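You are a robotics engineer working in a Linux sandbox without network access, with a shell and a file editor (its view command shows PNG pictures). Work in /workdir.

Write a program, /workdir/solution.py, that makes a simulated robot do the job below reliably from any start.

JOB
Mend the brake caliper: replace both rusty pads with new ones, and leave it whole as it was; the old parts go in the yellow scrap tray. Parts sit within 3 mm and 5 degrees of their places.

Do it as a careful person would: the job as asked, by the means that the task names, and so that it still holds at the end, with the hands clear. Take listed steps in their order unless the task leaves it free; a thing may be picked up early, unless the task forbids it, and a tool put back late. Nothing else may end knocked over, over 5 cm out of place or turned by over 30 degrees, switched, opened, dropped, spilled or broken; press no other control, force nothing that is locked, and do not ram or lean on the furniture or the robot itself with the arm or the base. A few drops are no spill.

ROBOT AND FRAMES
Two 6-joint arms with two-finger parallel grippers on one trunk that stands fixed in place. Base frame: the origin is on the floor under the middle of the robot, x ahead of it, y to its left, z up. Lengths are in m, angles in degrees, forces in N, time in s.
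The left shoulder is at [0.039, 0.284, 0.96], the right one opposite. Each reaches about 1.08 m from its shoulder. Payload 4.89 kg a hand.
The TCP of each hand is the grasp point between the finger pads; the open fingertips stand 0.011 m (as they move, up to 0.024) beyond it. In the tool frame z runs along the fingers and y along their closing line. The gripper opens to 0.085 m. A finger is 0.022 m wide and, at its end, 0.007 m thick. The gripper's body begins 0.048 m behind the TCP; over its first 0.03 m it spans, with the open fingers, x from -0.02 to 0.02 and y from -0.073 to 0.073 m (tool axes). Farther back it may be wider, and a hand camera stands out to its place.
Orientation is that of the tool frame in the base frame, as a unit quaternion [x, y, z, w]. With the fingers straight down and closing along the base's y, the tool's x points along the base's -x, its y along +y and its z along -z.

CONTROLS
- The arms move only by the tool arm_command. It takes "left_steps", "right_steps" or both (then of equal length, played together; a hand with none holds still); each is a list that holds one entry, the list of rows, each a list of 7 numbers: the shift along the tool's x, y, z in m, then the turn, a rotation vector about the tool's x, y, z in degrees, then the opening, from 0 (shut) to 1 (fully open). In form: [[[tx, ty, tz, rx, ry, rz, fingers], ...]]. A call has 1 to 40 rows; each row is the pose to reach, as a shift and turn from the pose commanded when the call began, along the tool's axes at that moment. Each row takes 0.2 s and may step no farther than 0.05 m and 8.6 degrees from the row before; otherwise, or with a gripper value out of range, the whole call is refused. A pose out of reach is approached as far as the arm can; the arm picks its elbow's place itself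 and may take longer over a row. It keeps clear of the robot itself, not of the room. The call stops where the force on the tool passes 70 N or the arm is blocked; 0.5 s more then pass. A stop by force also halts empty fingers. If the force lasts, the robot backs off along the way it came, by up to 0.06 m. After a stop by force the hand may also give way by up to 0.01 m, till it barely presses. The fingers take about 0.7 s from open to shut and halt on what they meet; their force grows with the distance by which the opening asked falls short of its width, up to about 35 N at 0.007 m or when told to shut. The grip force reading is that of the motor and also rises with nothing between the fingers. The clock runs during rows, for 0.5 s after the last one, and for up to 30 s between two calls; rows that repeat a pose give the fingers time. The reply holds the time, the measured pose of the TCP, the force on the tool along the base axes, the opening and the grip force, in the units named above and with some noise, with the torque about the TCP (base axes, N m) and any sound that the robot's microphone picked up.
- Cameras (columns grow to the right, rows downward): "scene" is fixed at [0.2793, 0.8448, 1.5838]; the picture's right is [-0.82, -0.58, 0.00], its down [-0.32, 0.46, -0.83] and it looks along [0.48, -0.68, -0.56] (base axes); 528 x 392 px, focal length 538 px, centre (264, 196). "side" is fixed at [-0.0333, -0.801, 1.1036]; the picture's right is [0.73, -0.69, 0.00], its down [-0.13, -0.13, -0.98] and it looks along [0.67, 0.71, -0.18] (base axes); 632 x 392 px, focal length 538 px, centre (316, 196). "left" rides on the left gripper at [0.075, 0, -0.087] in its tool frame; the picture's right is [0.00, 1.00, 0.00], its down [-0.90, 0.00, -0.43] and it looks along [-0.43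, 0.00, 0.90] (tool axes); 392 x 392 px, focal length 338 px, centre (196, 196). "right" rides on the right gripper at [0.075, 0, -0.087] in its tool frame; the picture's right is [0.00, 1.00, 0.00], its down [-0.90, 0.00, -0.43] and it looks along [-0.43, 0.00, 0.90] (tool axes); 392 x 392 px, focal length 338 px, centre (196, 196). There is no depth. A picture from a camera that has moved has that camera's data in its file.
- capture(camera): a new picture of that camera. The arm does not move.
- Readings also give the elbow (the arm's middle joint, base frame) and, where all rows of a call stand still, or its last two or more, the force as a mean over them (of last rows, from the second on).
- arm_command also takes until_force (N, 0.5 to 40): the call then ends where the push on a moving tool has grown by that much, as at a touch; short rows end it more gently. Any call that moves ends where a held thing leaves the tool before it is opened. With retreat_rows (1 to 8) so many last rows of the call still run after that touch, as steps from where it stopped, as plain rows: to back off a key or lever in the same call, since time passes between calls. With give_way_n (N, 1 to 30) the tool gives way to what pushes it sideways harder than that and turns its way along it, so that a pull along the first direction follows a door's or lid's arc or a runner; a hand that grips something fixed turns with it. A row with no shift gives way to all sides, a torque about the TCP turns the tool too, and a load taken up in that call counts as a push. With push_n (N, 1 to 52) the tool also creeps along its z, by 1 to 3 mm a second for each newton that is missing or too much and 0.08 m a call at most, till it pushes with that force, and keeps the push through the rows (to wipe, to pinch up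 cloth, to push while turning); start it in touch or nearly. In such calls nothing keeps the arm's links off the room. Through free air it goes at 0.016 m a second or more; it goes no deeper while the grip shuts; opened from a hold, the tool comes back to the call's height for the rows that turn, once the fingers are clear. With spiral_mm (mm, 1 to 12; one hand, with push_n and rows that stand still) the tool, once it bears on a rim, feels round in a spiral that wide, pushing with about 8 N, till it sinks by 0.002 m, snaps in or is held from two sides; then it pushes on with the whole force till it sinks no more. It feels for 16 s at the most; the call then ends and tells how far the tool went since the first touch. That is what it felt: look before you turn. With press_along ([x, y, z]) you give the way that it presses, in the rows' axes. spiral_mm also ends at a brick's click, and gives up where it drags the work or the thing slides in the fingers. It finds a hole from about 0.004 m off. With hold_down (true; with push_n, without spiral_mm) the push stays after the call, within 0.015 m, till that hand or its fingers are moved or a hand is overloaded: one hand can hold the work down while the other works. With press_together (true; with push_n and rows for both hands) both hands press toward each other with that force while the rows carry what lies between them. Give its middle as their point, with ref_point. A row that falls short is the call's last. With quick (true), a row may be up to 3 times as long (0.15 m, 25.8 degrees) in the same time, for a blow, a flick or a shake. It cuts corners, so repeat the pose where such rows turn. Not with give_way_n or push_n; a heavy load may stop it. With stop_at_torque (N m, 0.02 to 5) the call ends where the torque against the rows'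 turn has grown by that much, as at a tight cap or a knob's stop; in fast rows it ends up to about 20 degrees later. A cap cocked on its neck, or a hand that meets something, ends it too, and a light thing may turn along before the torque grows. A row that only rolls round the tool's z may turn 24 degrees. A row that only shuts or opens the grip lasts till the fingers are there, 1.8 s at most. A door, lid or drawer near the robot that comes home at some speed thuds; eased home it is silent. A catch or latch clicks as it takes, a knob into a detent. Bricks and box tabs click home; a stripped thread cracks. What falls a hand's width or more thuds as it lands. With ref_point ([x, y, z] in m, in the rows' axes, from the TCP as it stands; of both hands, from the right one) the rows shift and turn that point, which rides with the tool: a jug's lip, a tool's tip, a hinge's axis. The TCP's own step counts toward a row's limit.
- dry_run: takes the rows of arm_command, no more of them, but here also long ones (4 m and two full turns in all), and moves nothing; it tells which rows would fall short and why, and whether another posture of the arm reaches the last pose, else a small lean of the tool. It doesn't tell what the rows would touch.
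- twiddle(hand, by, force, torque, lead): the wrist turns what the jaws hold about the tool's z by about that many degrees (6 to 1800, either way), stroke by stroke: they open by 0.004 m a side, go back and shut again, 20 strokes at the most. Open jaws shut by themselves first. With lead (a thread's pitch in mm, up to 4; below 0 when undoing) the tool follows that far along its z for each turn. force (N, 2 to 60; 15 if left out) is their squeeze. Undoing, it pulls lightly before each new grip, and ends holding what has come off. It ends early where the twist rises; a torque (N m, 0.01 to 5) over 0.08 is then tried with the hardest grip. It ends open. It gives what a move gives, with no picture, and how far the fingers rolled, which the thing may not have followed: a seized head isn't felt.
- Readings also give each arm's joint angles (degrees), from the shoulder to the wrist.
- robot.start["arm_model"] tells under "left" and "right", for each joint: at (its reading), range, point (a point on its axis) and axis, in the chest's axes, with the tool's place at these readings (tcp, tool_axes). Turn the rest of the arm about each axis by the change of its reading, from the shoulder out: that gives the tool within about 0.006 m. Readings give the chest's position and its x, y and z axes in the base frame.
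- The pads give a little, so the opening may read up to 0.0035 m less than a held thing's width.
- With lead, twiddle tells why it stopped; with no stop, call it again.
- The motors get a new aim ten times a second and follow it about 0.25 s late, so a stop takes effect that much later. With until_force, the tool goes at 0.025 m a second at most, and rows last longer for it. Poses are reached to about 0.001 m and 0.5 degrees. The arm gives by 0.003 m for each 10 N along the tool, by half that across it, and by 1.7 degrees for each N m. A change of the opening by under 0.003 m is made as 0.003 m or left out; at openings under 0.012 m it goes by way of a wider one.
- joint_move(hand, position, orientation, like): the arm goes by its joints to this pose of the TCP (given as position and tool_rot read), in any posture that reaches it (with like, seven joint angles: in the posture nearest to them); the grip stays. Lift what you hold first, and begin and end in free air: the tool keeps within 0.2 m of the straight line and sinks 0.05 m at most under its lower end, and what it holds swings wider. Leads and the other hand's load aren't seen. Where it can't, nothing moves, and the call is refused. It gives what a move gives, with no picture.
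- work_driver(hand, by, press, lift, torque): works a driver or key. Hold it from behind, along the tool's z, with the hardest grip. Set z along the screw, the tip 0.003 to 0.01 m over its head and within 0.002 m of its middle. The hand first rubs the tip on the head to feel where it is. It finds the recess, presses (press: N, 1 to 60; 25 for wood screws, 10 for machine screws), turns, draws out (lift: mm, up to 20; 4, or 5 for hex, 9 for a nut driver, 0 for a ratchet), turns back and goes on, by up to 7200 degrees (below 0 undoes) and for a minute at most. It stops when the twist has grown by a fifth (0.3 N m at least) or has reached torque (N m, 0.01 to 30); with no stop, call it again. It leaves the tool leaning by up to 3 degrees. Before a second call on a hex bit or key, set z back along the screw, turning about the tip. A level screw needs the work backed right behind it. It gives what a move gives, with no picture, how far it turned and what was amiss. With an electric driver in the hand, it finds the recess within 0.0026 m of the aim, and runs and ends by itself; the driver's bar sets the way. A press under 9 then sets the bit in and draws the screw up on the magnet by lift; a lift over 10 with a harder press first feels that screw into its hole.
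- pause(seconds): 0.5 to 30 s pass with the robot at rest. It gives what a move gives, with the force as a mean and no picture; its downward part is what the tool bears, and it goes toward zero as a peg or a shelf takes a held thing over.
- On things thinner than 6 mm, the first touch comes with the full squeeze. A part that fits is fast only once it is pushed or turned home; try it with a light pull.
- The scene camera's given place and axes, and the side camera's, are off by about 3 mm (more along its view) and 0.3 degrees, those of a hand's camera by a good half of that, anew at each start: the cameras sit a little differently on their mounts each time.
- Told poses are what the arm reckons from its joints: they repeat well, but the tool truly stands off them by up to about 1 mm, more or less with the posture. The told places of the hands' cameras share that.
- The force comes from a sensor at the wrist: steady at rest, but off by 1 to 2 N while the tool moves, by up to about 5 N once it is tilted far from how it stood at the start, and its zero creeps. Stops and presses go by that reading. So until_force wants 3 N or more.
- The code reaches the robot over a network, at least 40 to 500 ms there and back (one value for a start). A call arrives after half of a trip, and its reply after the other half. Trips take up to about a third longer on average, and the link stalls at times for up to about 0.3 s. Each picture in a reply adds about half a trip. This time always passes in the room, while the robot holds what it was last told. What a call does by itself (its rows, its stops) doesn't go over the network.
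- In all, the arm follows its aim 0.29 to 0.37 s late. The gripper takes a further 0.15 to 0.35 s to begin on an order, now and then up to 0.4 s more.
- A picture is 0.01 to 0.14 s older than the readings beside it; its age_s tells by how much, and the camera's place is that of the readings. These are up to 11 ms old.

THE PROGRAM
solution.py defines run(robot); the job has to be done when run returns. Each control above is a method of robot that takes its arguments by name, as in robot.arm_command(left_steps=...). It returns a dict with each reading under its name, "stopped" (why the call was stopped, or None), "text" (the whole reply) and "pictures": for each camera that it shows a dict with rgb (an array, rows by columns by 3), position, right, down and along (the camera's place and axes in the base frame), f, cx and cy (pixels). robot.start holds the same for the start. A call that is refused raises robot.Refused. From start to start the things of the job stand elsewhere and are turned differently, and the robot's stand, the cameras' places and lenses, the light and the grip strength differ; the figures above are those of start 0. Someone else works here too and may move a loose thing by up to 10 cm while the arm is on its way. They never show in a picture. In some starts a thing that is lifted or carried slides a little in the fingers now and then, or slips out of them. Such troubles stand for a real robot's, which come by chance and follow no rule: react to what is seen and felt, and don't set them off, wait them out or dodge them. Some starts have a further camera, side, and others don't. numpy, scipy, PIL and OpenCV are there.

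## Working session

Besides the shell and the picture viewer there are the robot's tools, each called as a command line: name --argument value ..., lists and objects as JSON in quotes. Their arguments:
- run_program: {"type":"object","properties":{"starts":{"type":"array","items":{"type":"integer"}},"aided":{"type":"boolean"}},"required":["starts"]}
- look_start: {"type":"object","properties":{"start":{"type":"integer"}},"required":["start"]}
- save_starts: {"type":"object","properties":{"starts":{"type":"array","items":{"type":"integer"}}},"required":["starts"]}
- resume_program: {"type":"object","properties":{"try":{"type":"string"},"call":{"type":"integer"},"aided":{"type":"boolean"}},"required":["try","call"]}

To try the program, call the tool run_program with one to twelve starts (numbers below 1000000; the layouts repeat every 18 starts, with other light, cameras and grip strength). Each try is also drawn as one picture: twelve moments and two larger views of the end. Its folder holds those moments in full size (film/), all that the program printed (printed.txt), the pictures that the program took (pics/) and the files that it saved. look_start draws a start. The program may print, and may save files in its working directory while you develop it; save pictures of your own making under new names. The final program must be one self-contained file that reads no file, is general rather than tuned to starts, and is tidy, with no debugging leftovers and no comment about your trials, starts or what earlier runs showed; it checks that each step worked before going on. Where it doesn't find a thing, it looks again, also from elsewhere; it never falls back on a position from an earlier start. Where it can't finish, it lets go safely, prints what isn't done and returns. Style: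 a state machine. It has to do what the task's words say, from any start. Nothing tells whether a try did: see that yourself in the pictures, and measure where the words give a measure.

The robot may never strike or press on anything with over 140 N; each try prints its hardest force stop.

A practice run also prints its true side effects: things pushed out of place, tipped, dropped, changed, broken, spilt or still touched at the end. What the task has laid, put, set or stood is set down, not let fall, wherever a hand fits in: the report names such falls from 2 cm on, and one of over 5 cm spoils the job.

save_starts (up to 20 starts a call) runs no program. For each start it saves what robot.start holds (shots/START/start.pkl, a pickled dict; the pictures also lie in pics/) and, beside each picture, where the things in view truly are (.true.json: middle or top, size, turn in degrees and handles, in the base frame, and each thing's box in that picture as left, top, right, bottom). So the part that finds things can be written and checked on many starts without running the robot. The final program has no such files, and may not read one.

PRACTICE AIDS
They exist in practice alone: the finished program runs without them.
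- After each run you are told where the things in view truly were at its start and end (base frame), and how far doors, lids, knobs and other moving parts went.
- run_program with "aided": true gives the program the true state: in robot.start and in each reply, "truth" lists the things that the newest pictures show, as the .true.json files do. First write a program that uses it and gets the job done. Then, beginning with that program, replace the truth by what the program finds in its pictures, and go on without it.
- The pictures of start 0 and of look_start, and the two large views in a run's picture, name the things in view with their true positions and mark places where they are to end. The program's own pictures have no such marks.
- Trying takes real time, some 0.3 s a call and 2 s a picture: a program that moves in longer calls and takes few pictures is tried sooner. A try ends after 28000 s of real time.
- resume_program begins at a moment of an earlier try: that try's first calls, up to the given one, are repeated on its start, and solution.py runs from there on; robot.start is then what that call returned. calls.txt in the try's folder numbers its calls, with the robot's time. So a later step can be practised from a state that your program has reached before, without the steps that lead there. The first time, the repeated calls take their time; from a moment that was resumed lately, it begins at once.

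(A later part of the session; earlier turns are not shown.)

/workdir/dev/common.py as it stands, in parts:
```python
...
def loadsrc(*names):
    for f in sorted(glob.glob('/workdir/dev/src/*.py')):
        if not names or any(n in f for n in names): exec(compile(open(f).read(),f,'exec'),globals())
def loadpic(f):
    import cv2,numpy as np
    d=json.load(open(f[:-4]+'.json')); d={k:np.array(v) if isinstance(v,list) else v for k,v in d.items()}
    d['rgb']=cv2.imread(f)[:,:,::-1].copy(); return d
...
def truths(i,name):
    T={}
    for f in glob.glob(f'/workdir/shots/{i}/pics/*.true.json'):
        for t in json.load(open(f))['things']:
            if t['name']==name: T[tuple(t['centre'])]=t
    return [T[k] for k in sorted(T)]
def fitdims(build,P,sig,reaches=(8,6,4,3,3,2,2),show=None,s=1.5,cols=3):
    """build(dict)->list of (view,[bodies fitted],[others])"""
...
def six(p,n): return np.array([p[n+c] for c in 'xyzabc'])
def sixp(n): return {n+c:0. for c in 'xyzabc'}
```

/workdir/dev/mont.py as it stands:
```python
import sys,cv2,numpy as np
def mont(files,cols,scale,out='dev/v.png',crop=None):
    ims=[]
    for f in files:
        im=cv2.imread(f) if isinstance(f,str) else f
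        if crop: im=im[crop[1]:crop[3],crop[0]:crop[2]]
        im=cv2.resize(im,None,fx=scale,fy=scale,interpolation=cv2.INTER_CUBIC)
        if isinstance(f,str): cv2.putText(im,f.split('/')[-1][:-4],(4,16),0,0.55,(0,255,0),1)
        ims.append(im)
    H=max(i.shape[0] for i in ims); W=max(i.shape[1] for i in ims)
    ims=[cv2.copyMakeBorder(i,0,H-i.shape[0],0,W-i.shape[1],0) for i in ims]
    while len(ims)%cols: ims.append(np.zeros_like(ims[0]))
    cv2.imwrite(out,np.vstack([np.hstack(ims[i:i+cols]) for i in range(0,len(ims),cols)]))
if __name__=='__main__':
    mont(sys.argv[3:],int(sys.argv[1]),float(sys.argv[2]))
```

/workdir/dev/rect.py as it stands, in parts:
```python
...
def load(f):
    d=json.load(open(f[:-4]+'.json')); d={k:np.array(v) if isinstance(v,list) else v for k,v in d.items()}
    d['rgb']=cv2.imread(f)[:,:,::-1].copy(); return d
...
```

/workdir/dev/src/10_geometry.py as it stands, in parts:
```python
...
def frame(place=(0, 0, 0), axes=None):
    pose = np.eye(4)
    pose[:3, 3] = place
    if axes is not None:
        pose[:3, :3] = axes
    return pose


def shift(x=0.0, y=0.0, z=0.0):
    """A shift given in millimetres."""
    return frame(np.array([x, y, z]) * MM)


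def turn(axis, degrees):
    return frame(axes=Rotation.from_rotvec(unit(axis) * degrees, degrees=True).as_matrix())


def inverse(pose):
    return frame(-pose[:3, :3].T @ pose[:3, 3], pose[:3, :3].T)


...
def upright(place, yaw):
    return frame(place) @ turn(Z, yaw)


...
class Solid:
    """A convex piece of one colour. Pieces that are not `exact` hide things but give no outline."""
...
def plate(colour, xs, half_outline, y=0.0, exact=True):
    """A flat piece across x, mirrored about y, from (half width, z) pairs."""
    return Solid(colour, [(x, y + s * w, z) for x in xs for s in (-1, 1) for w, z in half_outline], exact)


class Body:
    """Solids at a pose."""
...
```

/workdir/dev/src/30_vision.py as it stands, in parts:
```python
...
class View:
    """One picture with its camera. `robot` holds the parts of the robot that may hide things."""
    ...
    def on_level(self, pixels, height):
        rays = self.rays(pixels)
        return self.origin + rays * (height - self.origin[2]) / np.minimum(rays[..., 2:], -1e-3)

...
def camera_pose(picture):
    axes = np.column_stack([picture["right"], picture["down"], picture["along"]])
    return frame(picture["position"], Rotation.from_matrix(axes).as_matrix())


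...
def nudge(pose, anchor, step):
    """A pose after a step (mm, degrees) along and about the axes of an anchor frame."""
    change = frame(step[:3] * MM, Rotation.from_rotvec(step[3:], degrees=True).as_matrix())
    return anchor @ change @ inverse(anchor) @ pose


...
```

View /workdir/dev/v.png

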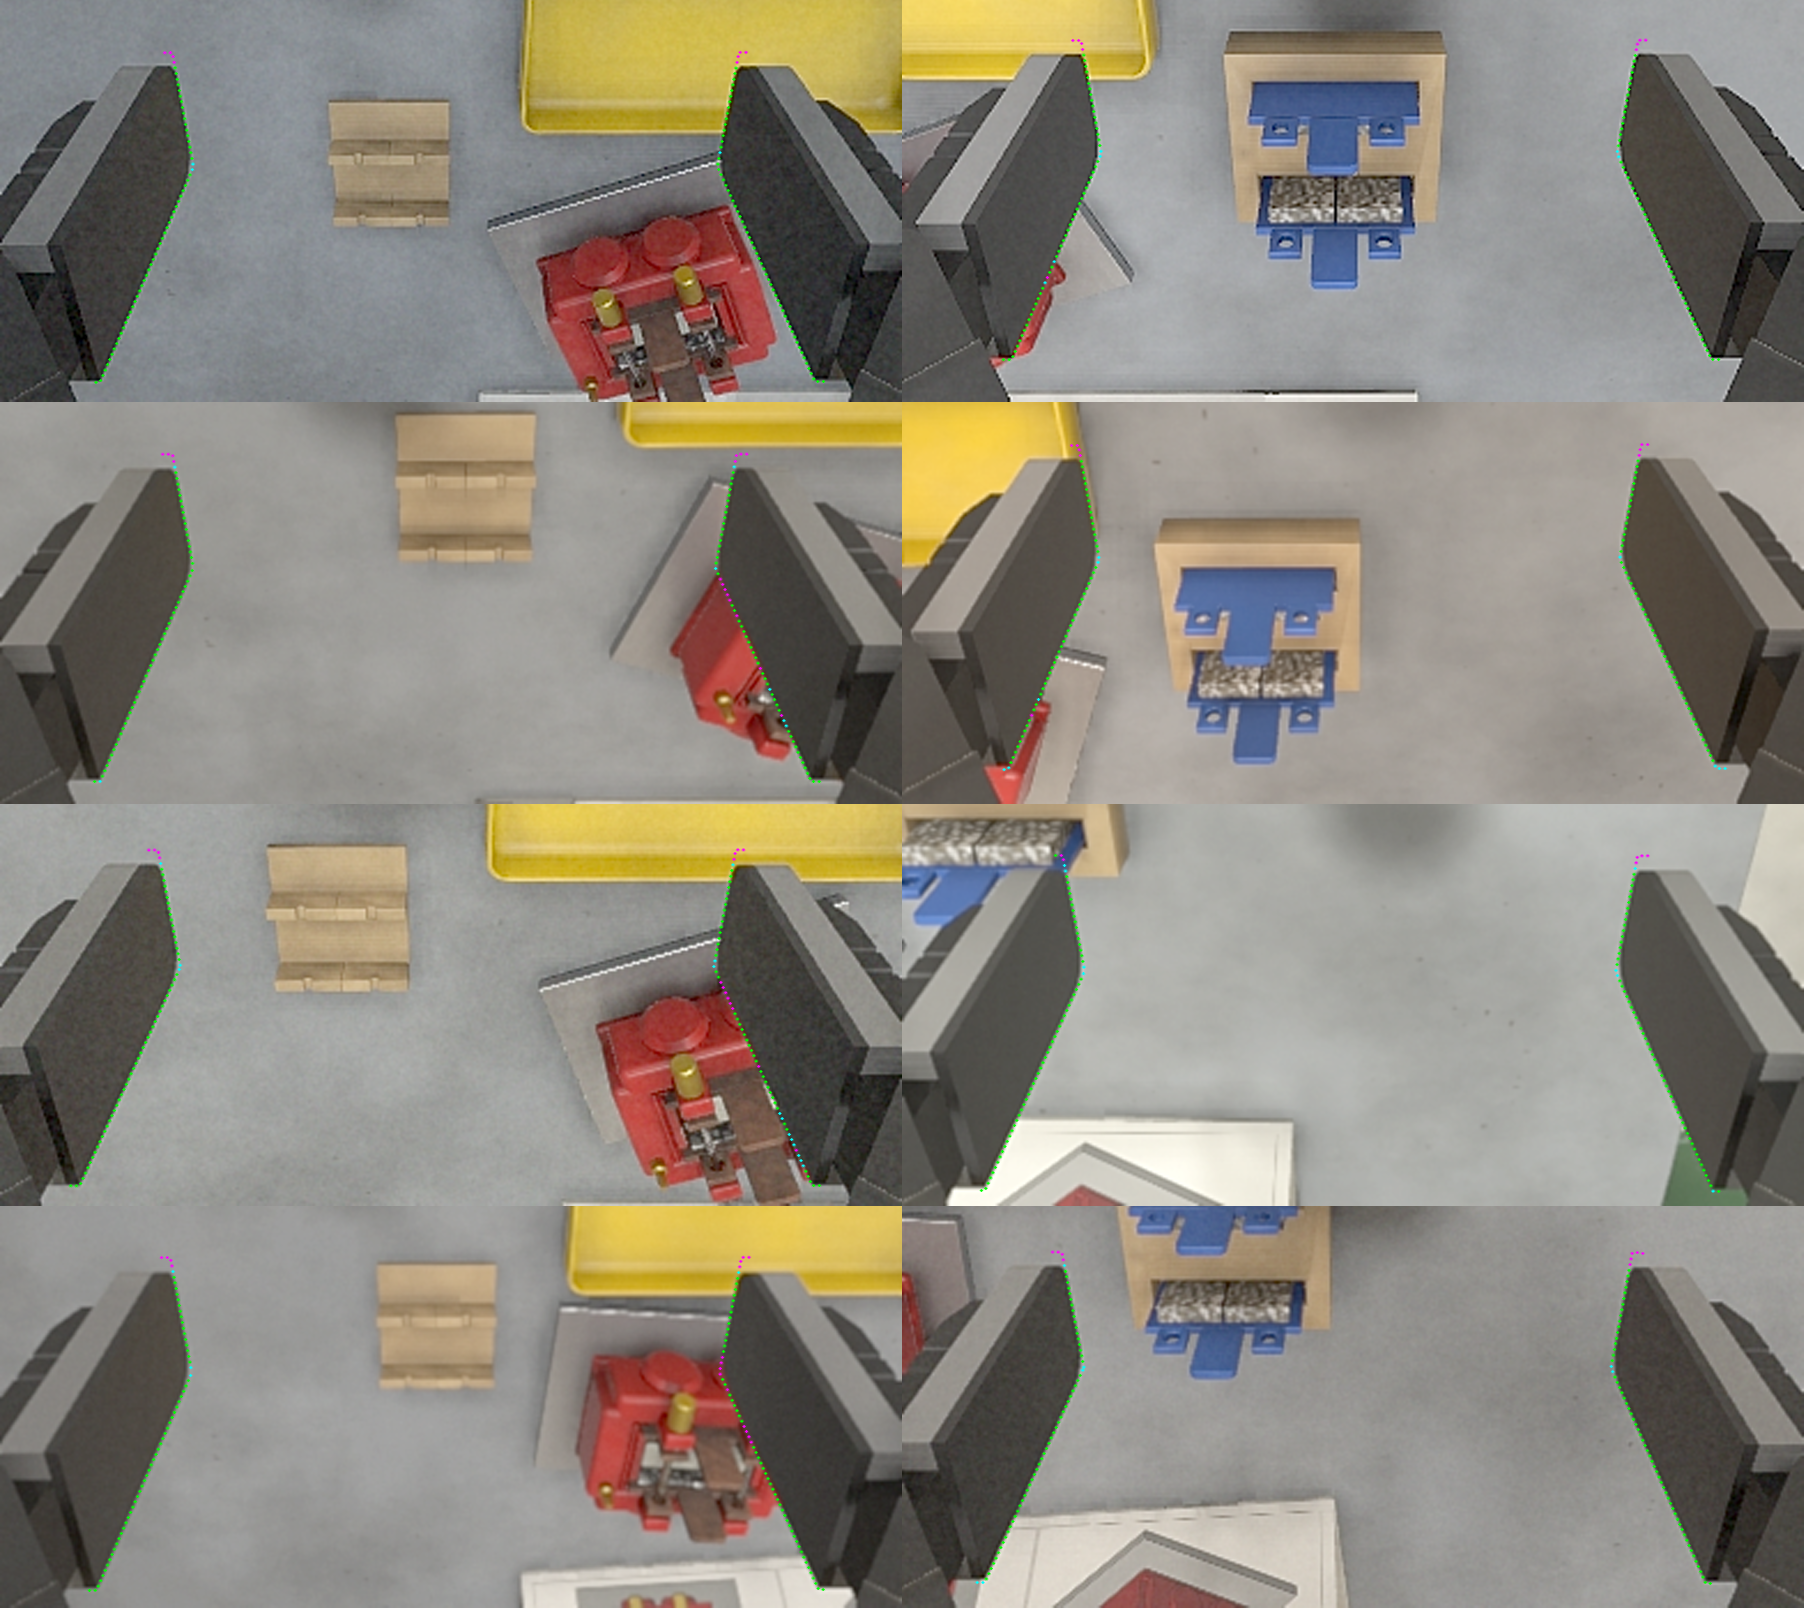

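```bash
cd /workdir && cat > dev/fitfing2.py <<'E'
exec(open('dev/common.py').read()); loadsrc('10_','30_')
CAM=frame([0.075,0,-0.087],Rotation.from_matrix(np.column_stack([[0,1,0],[-0.9012,0,-0.4334],[-0.4334,0,0.9012]])).as_matrix())
def fingers(p,g=85.2):
    out=[]
    for s in(-1,1):
        prof=[(p['w1'],p['tip']),(p['w'],p['tip']-p['c']),(p['w'],p['tip']-p['l'])]
        out+=[Solid('rubber',[(t*w,s*y,z) for t in(-1,1) for w,z in prof for y in(g/2,g/2+1.5)]),
              Solid('rubber',[(t*w,s*y,z) for t in(-1,1) for w,z in prof for y in(g/2+1.5,g/2+7)],exact=False),
              box('rubber',(-13,13),(s*(g/2+2),s*(g/2+20)),(p['tip']-70,p['tip']-30),exact=False)]
    return out
pics=[pickle.load(open(f'shots/{i}/start.pkl','rb'))['pictures'][h] for i in range(18) for h in HANDS]
P=dict(w1=9,w=11,c=2,tip=11,l=37.5)
for k in range(len(pics)):
    b,_=fit(Body(fingers(P),np.eye(4)),[View(pics[k],CAM)],[],(2,2,2,.2,.2,.2),anchor=CAM,reaches=(12,6,3,2)); d=inverse(CAM)@inverse(b.pose)@CAM
    P.update({f'm{k}{c}':float(v) for c,v in zip('xyz',d[:3,3]/MM)})
init=dict(P)
def build(p):
    F=Body(fingers(p),np.eye(4))
    return [(View(pc,CAM@shift(*[p[f'm{k}{c}'] for c in 'xyz'])),[F],[]) for k,pc in enumerate(pics[:12])]
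P={k:v for k,v in P.items() if k[0]!='m' or int(k[1:-1])<12}
R=fitdims(build,P,lambda k:1.0 if k[0]=='m' else 3,reaches=(4,3,2),show=[0,3,5,7],s=2.3,cols=2)
print(np.mean([[R[f'm{k}{c}']-init[f'm{k}{c}'] for c in 'xyz'] for k in range(12)],0), np.mean([[init[f'm{k}{c}'] for c in 'xyz'] for k in range(36)],0))
E
time python3 dev/fitfing2.py; python3 - <<'E'
import cv2
im=cv2.imread('/workdir/dev/v.png'); h=im.shape[0]//2
import numpy as np
cv2.imwrite('/workdir/dev/v.png',np.vstack([im[520:h-20],im[h+520:-20]]))
E
```

```text
1474 median 0.12698435783383388
{'w1': 8.3, 'w': 10.88, 'c': 3.43, 'tip': 11.02, 'l': 37.22, 'm0x': -0.77, 'm0y': -0.21, 'm0z': -0.91, 'm1x': -1.06, 'm1y': 1.41, 'm1z': -2.96, 'm2x': -0.59, 'm2y': -0.21, 'm2z': -1.38, 'm3x': -1.13, 'm3y': 1.16, 'm3z': -1.8, 'm4x': 0.57, 'm4y': 0.98, 'm4z': 1.47, 'm5x': 0.43, 'm5y': 0.13, 'm5z': 0.86, 'm6x': -0.8, 'm6y': 0.04, 'm6z': 0.08, 'm7x': 0.89, 'm7y': 0.77, 'm7z': -0.08, 'm8x': -0.87, 'm8y': 0.31, 'm8z': 2.03, 'm9x': -2.62, 'm9y': -0.41, 'm9z': -0.44, 'm10x': -0.59, 'm10y': 0.84, 'm10z': -0.52, 'm11x': -0.98, 'm11y': -1.4, 'm11z': 2.84}
[-0.02912186 -0.1141054  -0.05504381] [-0.17272047  0.35924979  0.02958593]
real	0m4.365s
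user	0m4.325s
sys	0m0.251s
```

View /workdir/dev/v.png

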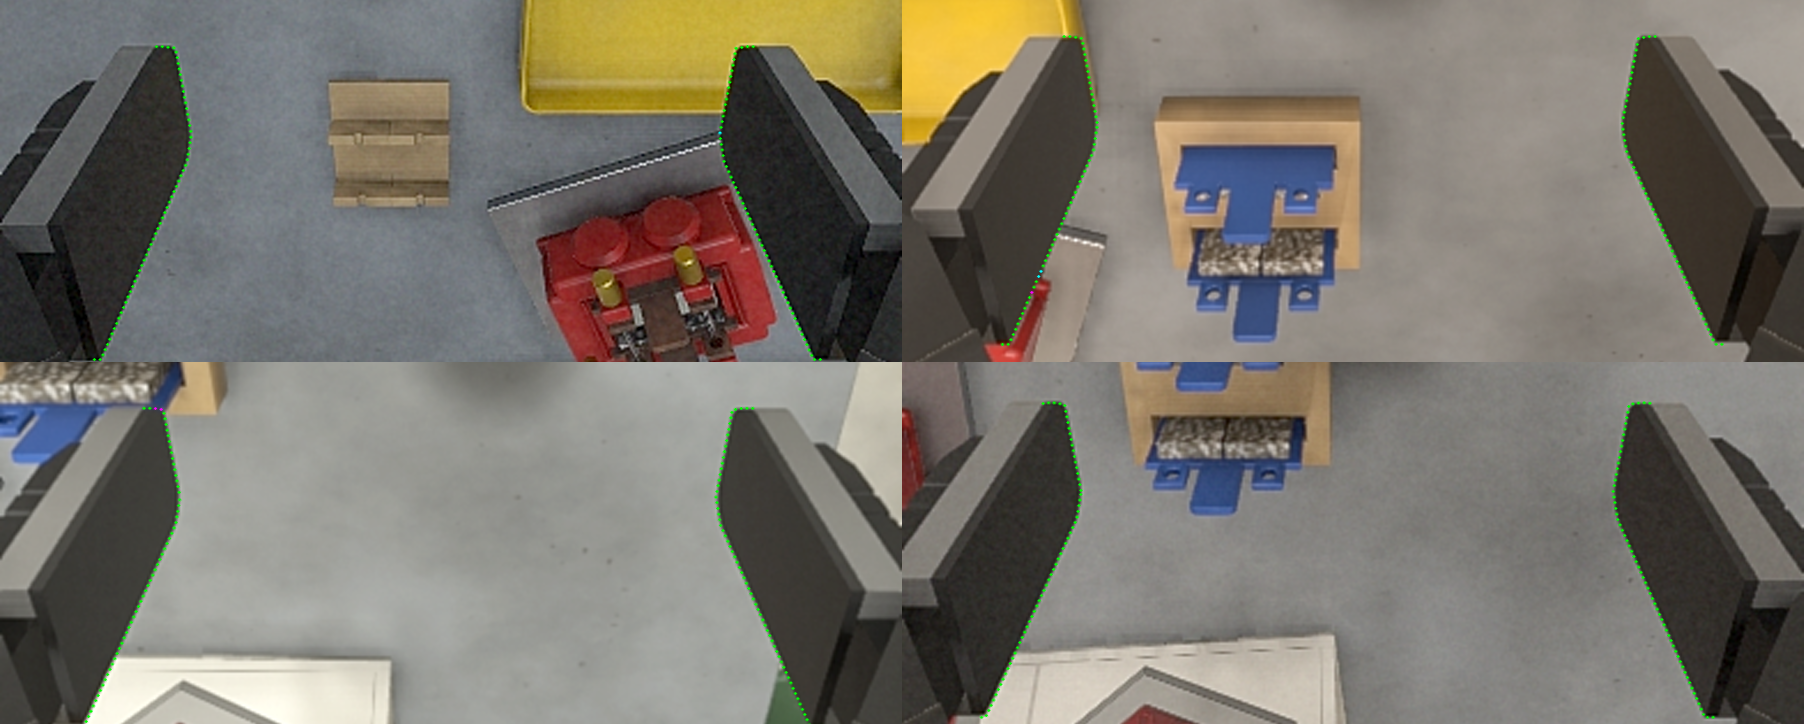

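```bash
cd /workdir && cat >> dev/common.py <<'E'
def cam0():
    return frame([0.075,0,-0.087],Rotation.from_matrix(np.column_stack([[0,1,0],[-0.9012,0,-0.4334],[-0.4334,0,0.9012]])).as_matrix())
def view0(f,gap=85):
    pc=loadpic(f); m=shift(-1.06,1.41,-2.96) if 'left' in f else shift(-0.77,-0.21,-0.91); tip=11 if gap>60 else 24
    F=[b for s in(-1,1) for b in (box('finger',(-12,12),(s*(gap/2-0.5),s*(gap/2+9)),(tip-40,tip+1),exact=False),box('finger',(-20,20),(s*(gap/2),s*70),(-60,tip-30),exact=False))]
    return View(pc,camera_pose(pc)@m,[Body(F,camera_pose(pc)@inverse(cam0()))])
E
cat > dev/fitpad.py <<'E'
exec(open('dev/common.py').read()); loadsrc('10_','30_')
P=dict(t=2.5,w=43,h=44,cw=2.5,ch=3,ew=9,ey=26,eh=63,ec=1,tw=12,th=82,tc=2,lw=36,l0=4,l1=41,lt=12.5,rx=55,ry=51,rz=26,sx0=20,sx1=41,sy=45)
for n in('A','B','R','H'): P.update(sixp(n))
def pad(p,c='blue'):
    t=p['t']
    return [plate(c,(-t,t),[(p['w']-p['cw'],0),(p['w'],p['ch']),(p['w'],p['h'])]),plate(c,(-t,t),[(p['tw'],40),(p['tw'],p['th']-p['tc']),(p['tw']-p['tc'],p['th'])]),
      *[plate(c,(-t,t),[(p['ew'],40),(p['ew'],p['eh']-p['ec']),(p['ew']-p['ec'],p['eh'])],s*p['ey']) for s in(-1,1)],
      box('lining',(t,p['lt']),(-p['lw'],p['lw']),(p['l0'],p['l1']))]
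def rack(p):
    rx,ry,rz=p['rx'],p['ry'],p['rz']
    return [box('wood',(-p['sx0'],p['sx0']),(-ry,ry),(0,rz)),*[b for s in(-1,1) for b in(box('wood',(s*p['sx1'],s*rx),(-ry,ry),(0,rz)),box('wood',(-rx,rx),(s*p['sy'],s*ry),(0,rz)))],box('wood',(-rx,rx),(-ry,ry),(0,6))]
V=[view0(f'runs/003_start0/pics/{k}_left.png') for k in('002','005','007')]+[view0('runs/005_start0/pics/171_left.png',38),view0('runs/005_start0/pics/175_left.png',24)]
VH=view0('runs/005_start0/pics/245_left.png',24)
toolH=VH.robot[0].pose; base=toolH@shift(0,0,24)@turn(Y,180)@turn(Y,35)@shift(-2,0,-70.5)
def build(p):
    S=pad(p); N=lambda pose,n: nudge(pose,pose,six(p,n))
    Bs=[Body(S,N(upright([0.773,0.19,0.746],0),'A')),Body(S,N(upright([0.847,0.19,0.746],180),'B')),Body(rack(p),N(upright([0.81,0.19,0.74],0),'R'))]
    return [(v,Bs,[]) for v in V]+[(VH,[Body(S,N(base,'H'))],[])]
R=fitdims(build,P,lambda k:0.3 if k in('th','Rz','Ra','Rb') else 3,reaches=(12,8,6,4,3,2,2),s=1.5)
E
python3 dev/fitpad.py
```

```text
3731 median 0.3333170413966968
{'t': 2.32, 'w': 43.04, 'h': 45.83, 'cw': 2.4, 'ch': 2.92, 'ew': 8.2, 'ey': 26.2, 'eh': 62.71, 'ec': -0.23, 'tw': 11.94, 'th': 82.0, 'tc': 2.72, 'lw': 36.0, 'l0': 3.99, 'l1': 41.64, 'lt': 12.58, 'rx': 57.22, 'ry': 58.08, 'rz': 24.99, 'sx0': 22.18, 'sx1': 41.7, 'sy': 44.43, 'Ax': 1.1, 'Ay': 1.16, 'Az': 1.56, 'Aa': -0.08, 'Ab': -0.21, 'Ac': -0.09, 'Bx': -0.94, 'By': -1.24, 'Bz': 2.14, 'Ba': -0.14, 'Bb': 0.02, 'Bc': 0.87, 'Rx': 2.16, 'Ry': 1.11, 'Rz': -0.02, 'Ra': -0.04, 'Rb': -0.43, 'Rc': -0.11, 'Hx': 2.01, 'Hy': 0.08, 'Hz': 0.18, 'Ha': 0.06, 'Hb': -0.36, 'Hc': -0.24}
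```

View /workdir/dev/v.png

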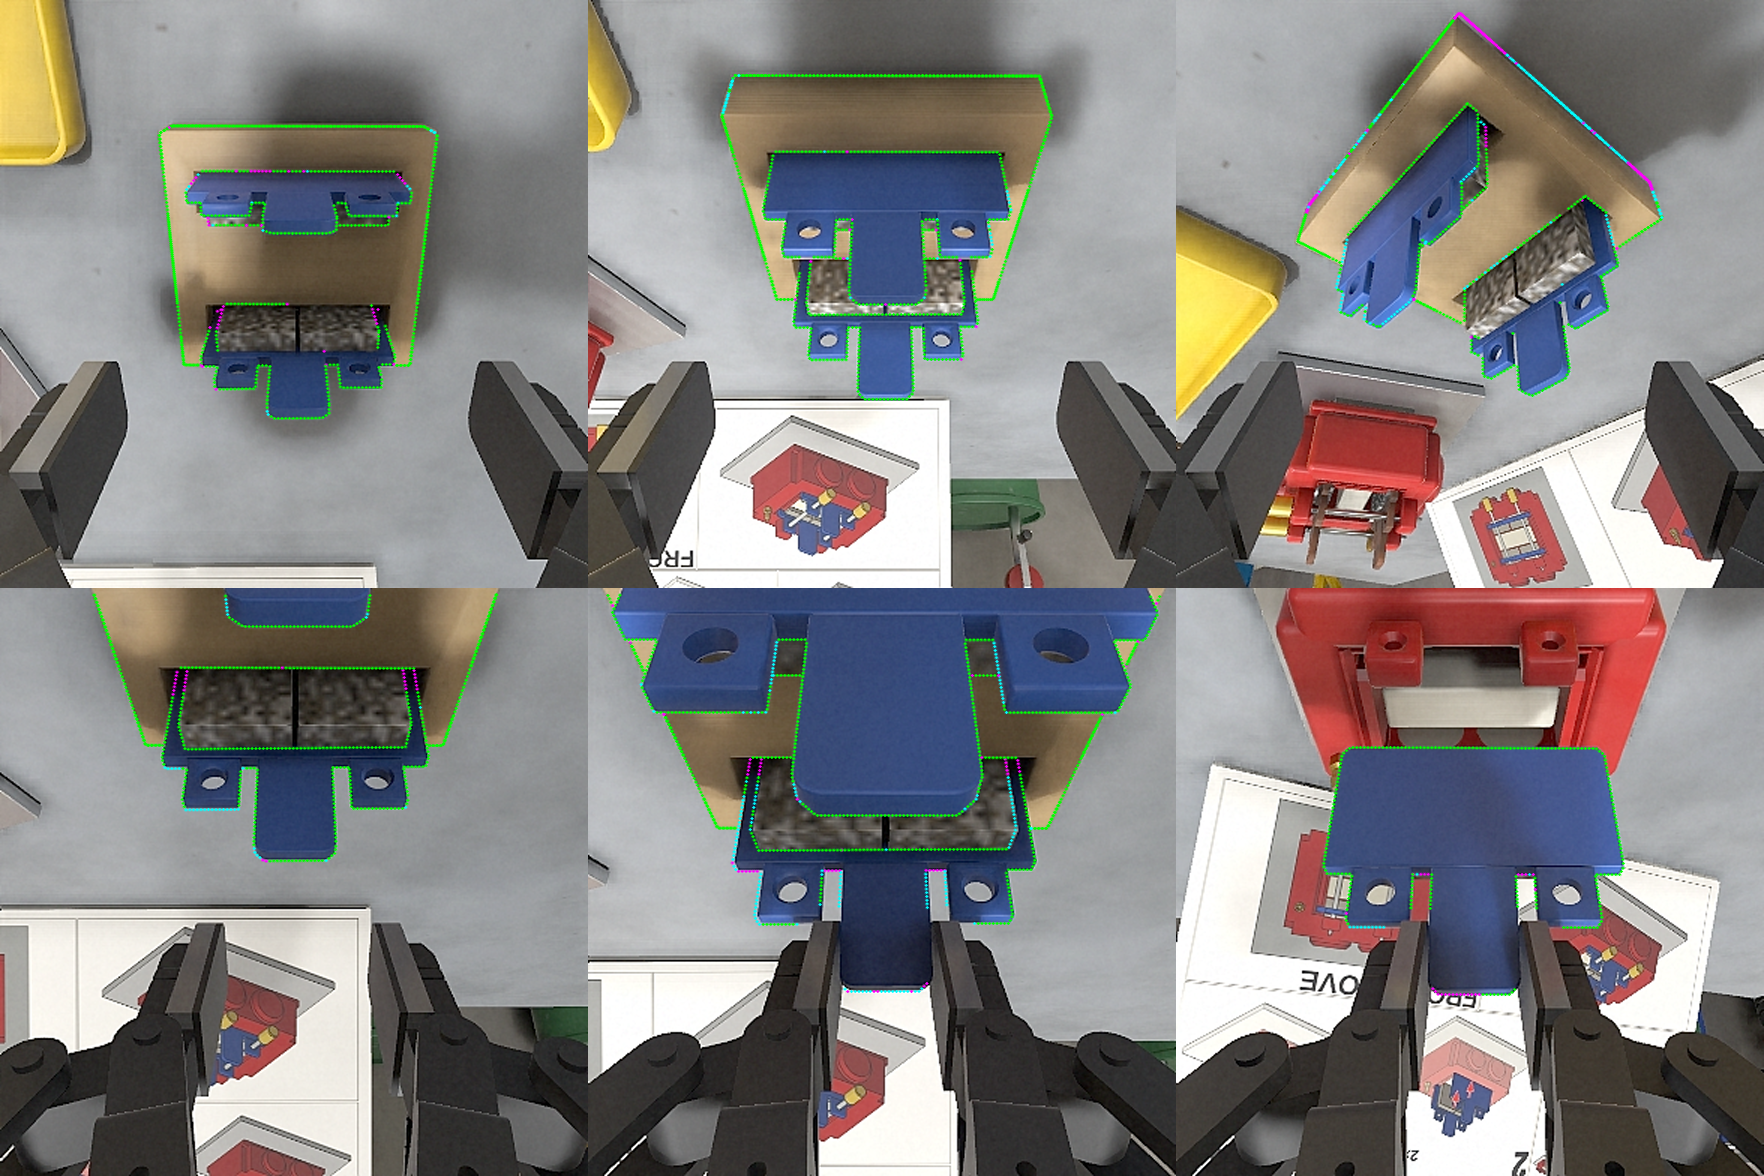

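```bash
cd /workdir && cat > dev/fitrest.py <<'E'
exec(open('dev/common.py').read()); loadsrc('10_','30_')
P=dict(x0=-40,x1=40,y=36,z=4,a0=-8,a1=0,b0=32,b1=40,h=22,tx=62.5,ty=125,tz=28,tr=8,bx=57,by=120)
for n in('R','T'): P.update(sixp(n))
def rest(p): return [box('wood',(p['x0'],p['x1']),(-p['y'],p['y']),(0,p['z'])),box('wood',(p['a0'],p['a1']),(-p['y'],p['y']),(0,p['h'])),box('wood',(p['b0'],p['b1']),(-p['y'],p['y']),(0,p['h']))]
def tray(p):
    r=p['tr']; pts=[(sx*(x-r+r*np.cos(a)),sy*(y-r+r*np.sin(a)),z) for x,y,z in((p['tx'],p['ty'],p['tz']),(p['tx'],p['ty'],p['tz']-2),(p['bx'],p['by'],0)) for sx in(-1,1) for sy in(-1,1) for a in np.radians([0,30,60,90])]
    return [Solid('yellow',pts)]
V=[view0(f'runs/003_start0/pics/{k}_right.png') for k in('000','011','014','016')]+[view0('runs/004_start0/pics/103_right.png',43),view0('runs/003_start0/pics/000_left.png')]
def build(p):
    N=lambda pose,n: nudge(pose,pose,six(p,n))
    Bs=[Body(rest(p),N(upright([0.775,-0.25,0.74],0),'R')),Body(tray(p),N(upright([0.703,-0.03,0.74],0),'T'))]
    return [(v,Bs,[]) for v in V]
R=fitdims(build,P,lambda k:0.2 if k in('Rx','Rz','Ra','Rb','Tz','Ta','Tb') else 5,reaches=(20,14,8,6,4,3,2,2),s=1.5)
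v=V[1]; 
for px in [(186,232),(253,232)]: print(v.on_level(np.array(px,float),0.762))
E
python3 dev/fitrest.py; python3 - <<'E'
exec(open('/workdir/dev/common.py').read())
for i in (0,1,2,4,13): print(truths(i,'brake pad leaflet'))
E
```

```text
881 median 0.47101795673401625
{'x0': -16.02, 'x1': 40.43, 'y': 39.79, 'z': 4.3, 'a0': -8.0, 'a1': -0.0, 'b0': 32.0, 'b1': 40.33, 'h': 4.35, 'tx': 60.52, 'ty': 126.2, 'tz': 28.97, 'tr': 8.33, 'bx': 54.87, 'by': 120.4, 'Rx': 0.04, 'Ry': 8.8, 'Rz': 0.18, 'Ra': -0.12, 'Rb': 0.03, 'Rc': 0.11, 'Tx': -0.18, 'Ty': -0.02, 'Tz': -0.0, 'Ta': 0.03, 'Tb': -0.02, 'Tc': 1.14}
[ 0.79383761 -0.25609231  0.762     ]
[ 0.79386469 -0.22099871  0.762     ]
[]
[]
[]
[{'name': 'brake pad leaflet', 'centre': [0.831, 0.365, 0.873], 'size': [0.42, 0.193, 0.265], 'yaw': 5.0, 'tilt': 0, 'foot_top_z': [0.74, 1.005], 'box': [67, 47, 247, 392]}]
[{'name': 'brake pad leaflet', 'centre': [0.707, 0.35, 0.873], 'size': [0.42, 0.193, 0.265], 'yaw': 3.0, 'tilt': 0, 'foot_top_z': [0.74, 1.005], 'box': [100, 0, 340, 392]}]
```

View /workdir/dev/v.png

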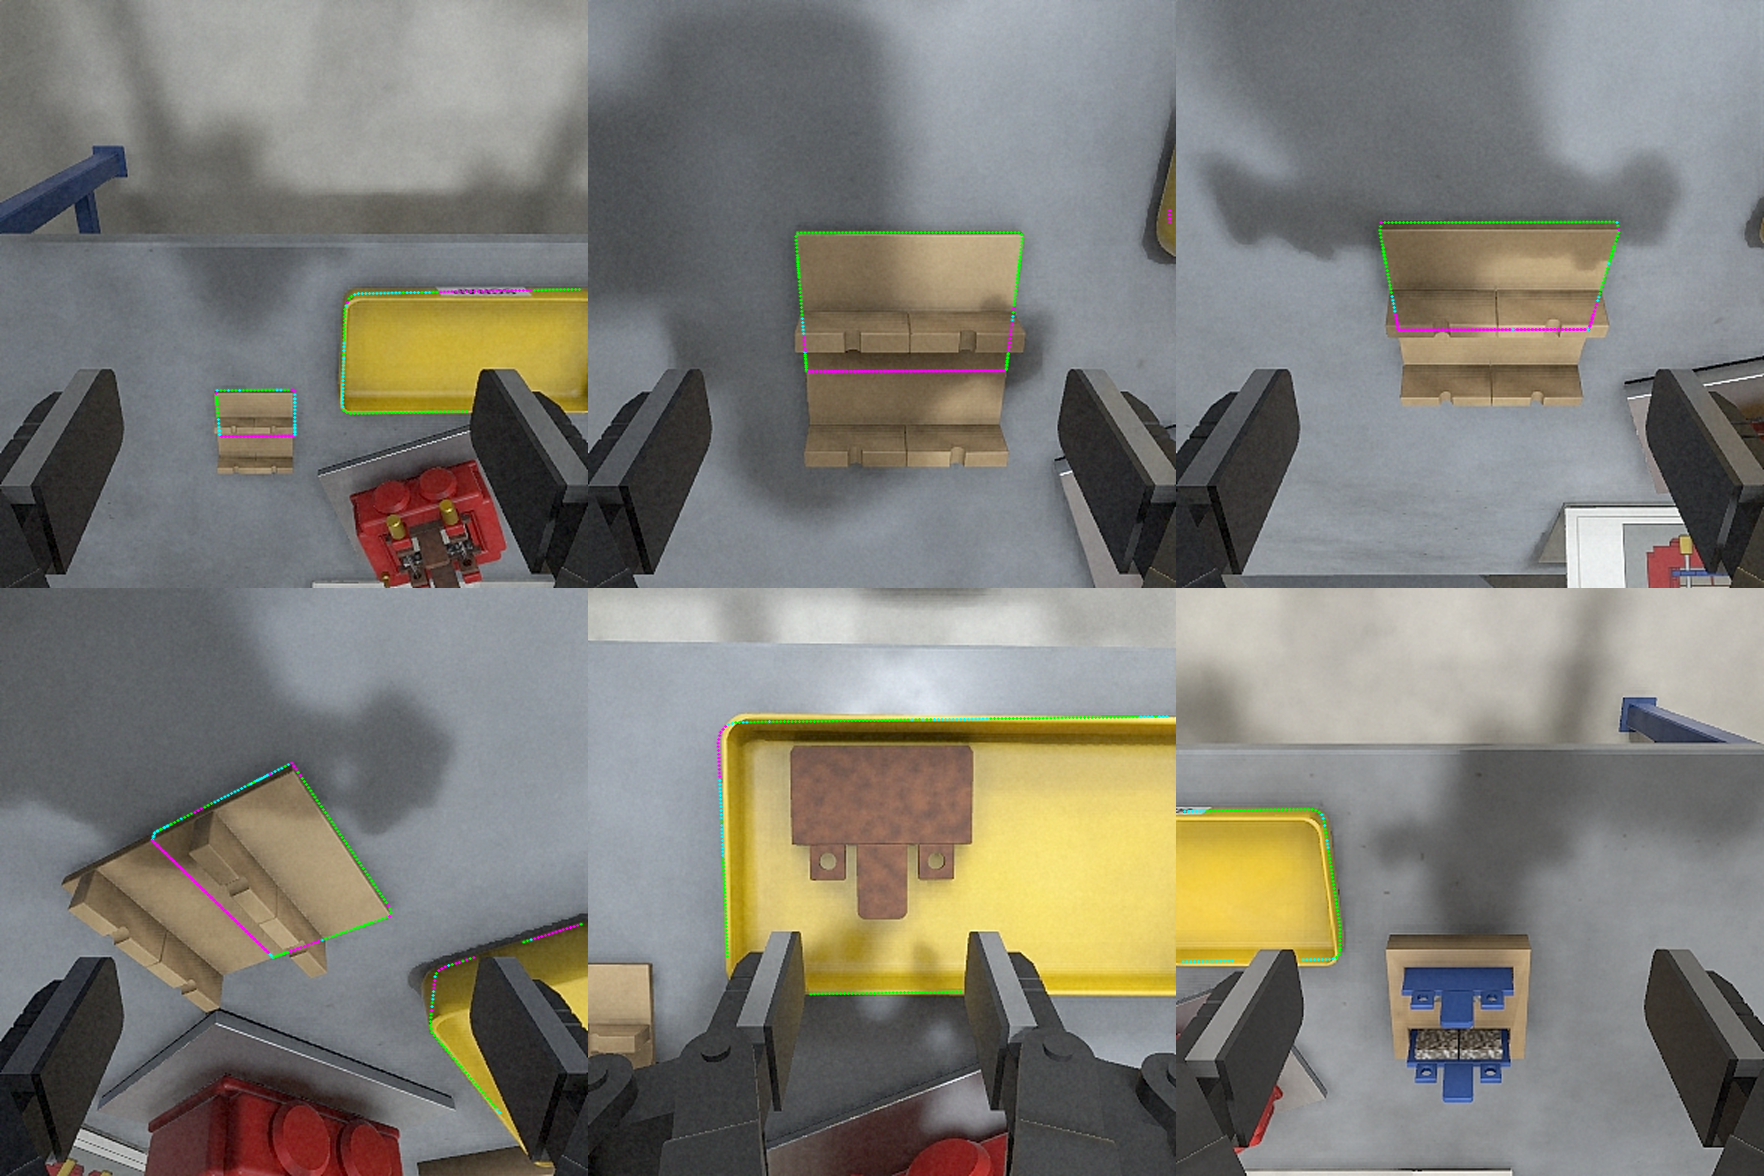

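```bash
cd /workdir && sed -i 's/P=dict(x0=-40,x1=40,y=36,z=4,a0=-8,a1=0,b0=32,b1=40,h=22,/P=dict(x0=-48,x1=46,y=40,z=4,a0=-12,a1=-4,b0=38,b1=46,h=22,/; s/0.775,-0.25,0.74/0.807,-0.241,0.74/; s/reaches=(20,14,8,6,4,3,2,2),s=1.5/reaches=(12,8,6,4,3,2,2),s=1.5,show=[1,2,3]/' dev/fitrest.py && cat >> dev/fitrest.py <<'E'
for px in [((853-588)/1.5,340/1.5),((968-588)/1.5,340/1.5),((855-588)/1.5,457/1.5),((958-588)/1.5,457/1.5)]: print(V[1].on_level(np.array(px,float),0.74+(R['h']-3)*MM))
E
python3 dev/fitrest.py
```

```text
1214 median 0.4154003858564721
{'x0': -48.0, 'x1': 46.36, 'y': 39.81, 'z': 4.29, 'a0': -17.76, 'a1': -11.25, 'b0': 35.42, 'b1': 42.05, 'h': 21.7, 'tx': 60.58, 'ty': 126.2, 'tz': 28.83, 'tr': 8.69, 'bx': 54.77, 'by': 120.44, 'Rx': -0.03, 'Ry': -0.3, 'Rz': 0.2, 'Ra': -0.1, 'Rb': 0.04, 'Rc': -0.2, 'Tx': -0.13, 'Ty': -0.05, 'Tz': 0.0, 'Ta': 0.02, 'Tb': -0.01, 'Tc': 1.18}
[ 0.79383761 -0.25609231  0.762     ]
[ 0.79386469 -0.22099871  0.762     ]
[ 0.79255928 -0.26111522  0.75870276]
[ 0.79258991 -0.22040966  0.75870276]
[ 0.84681062 -0.26166657  0.75870276]
[ 0.84685456 -0.22044975  0.75870276]
```

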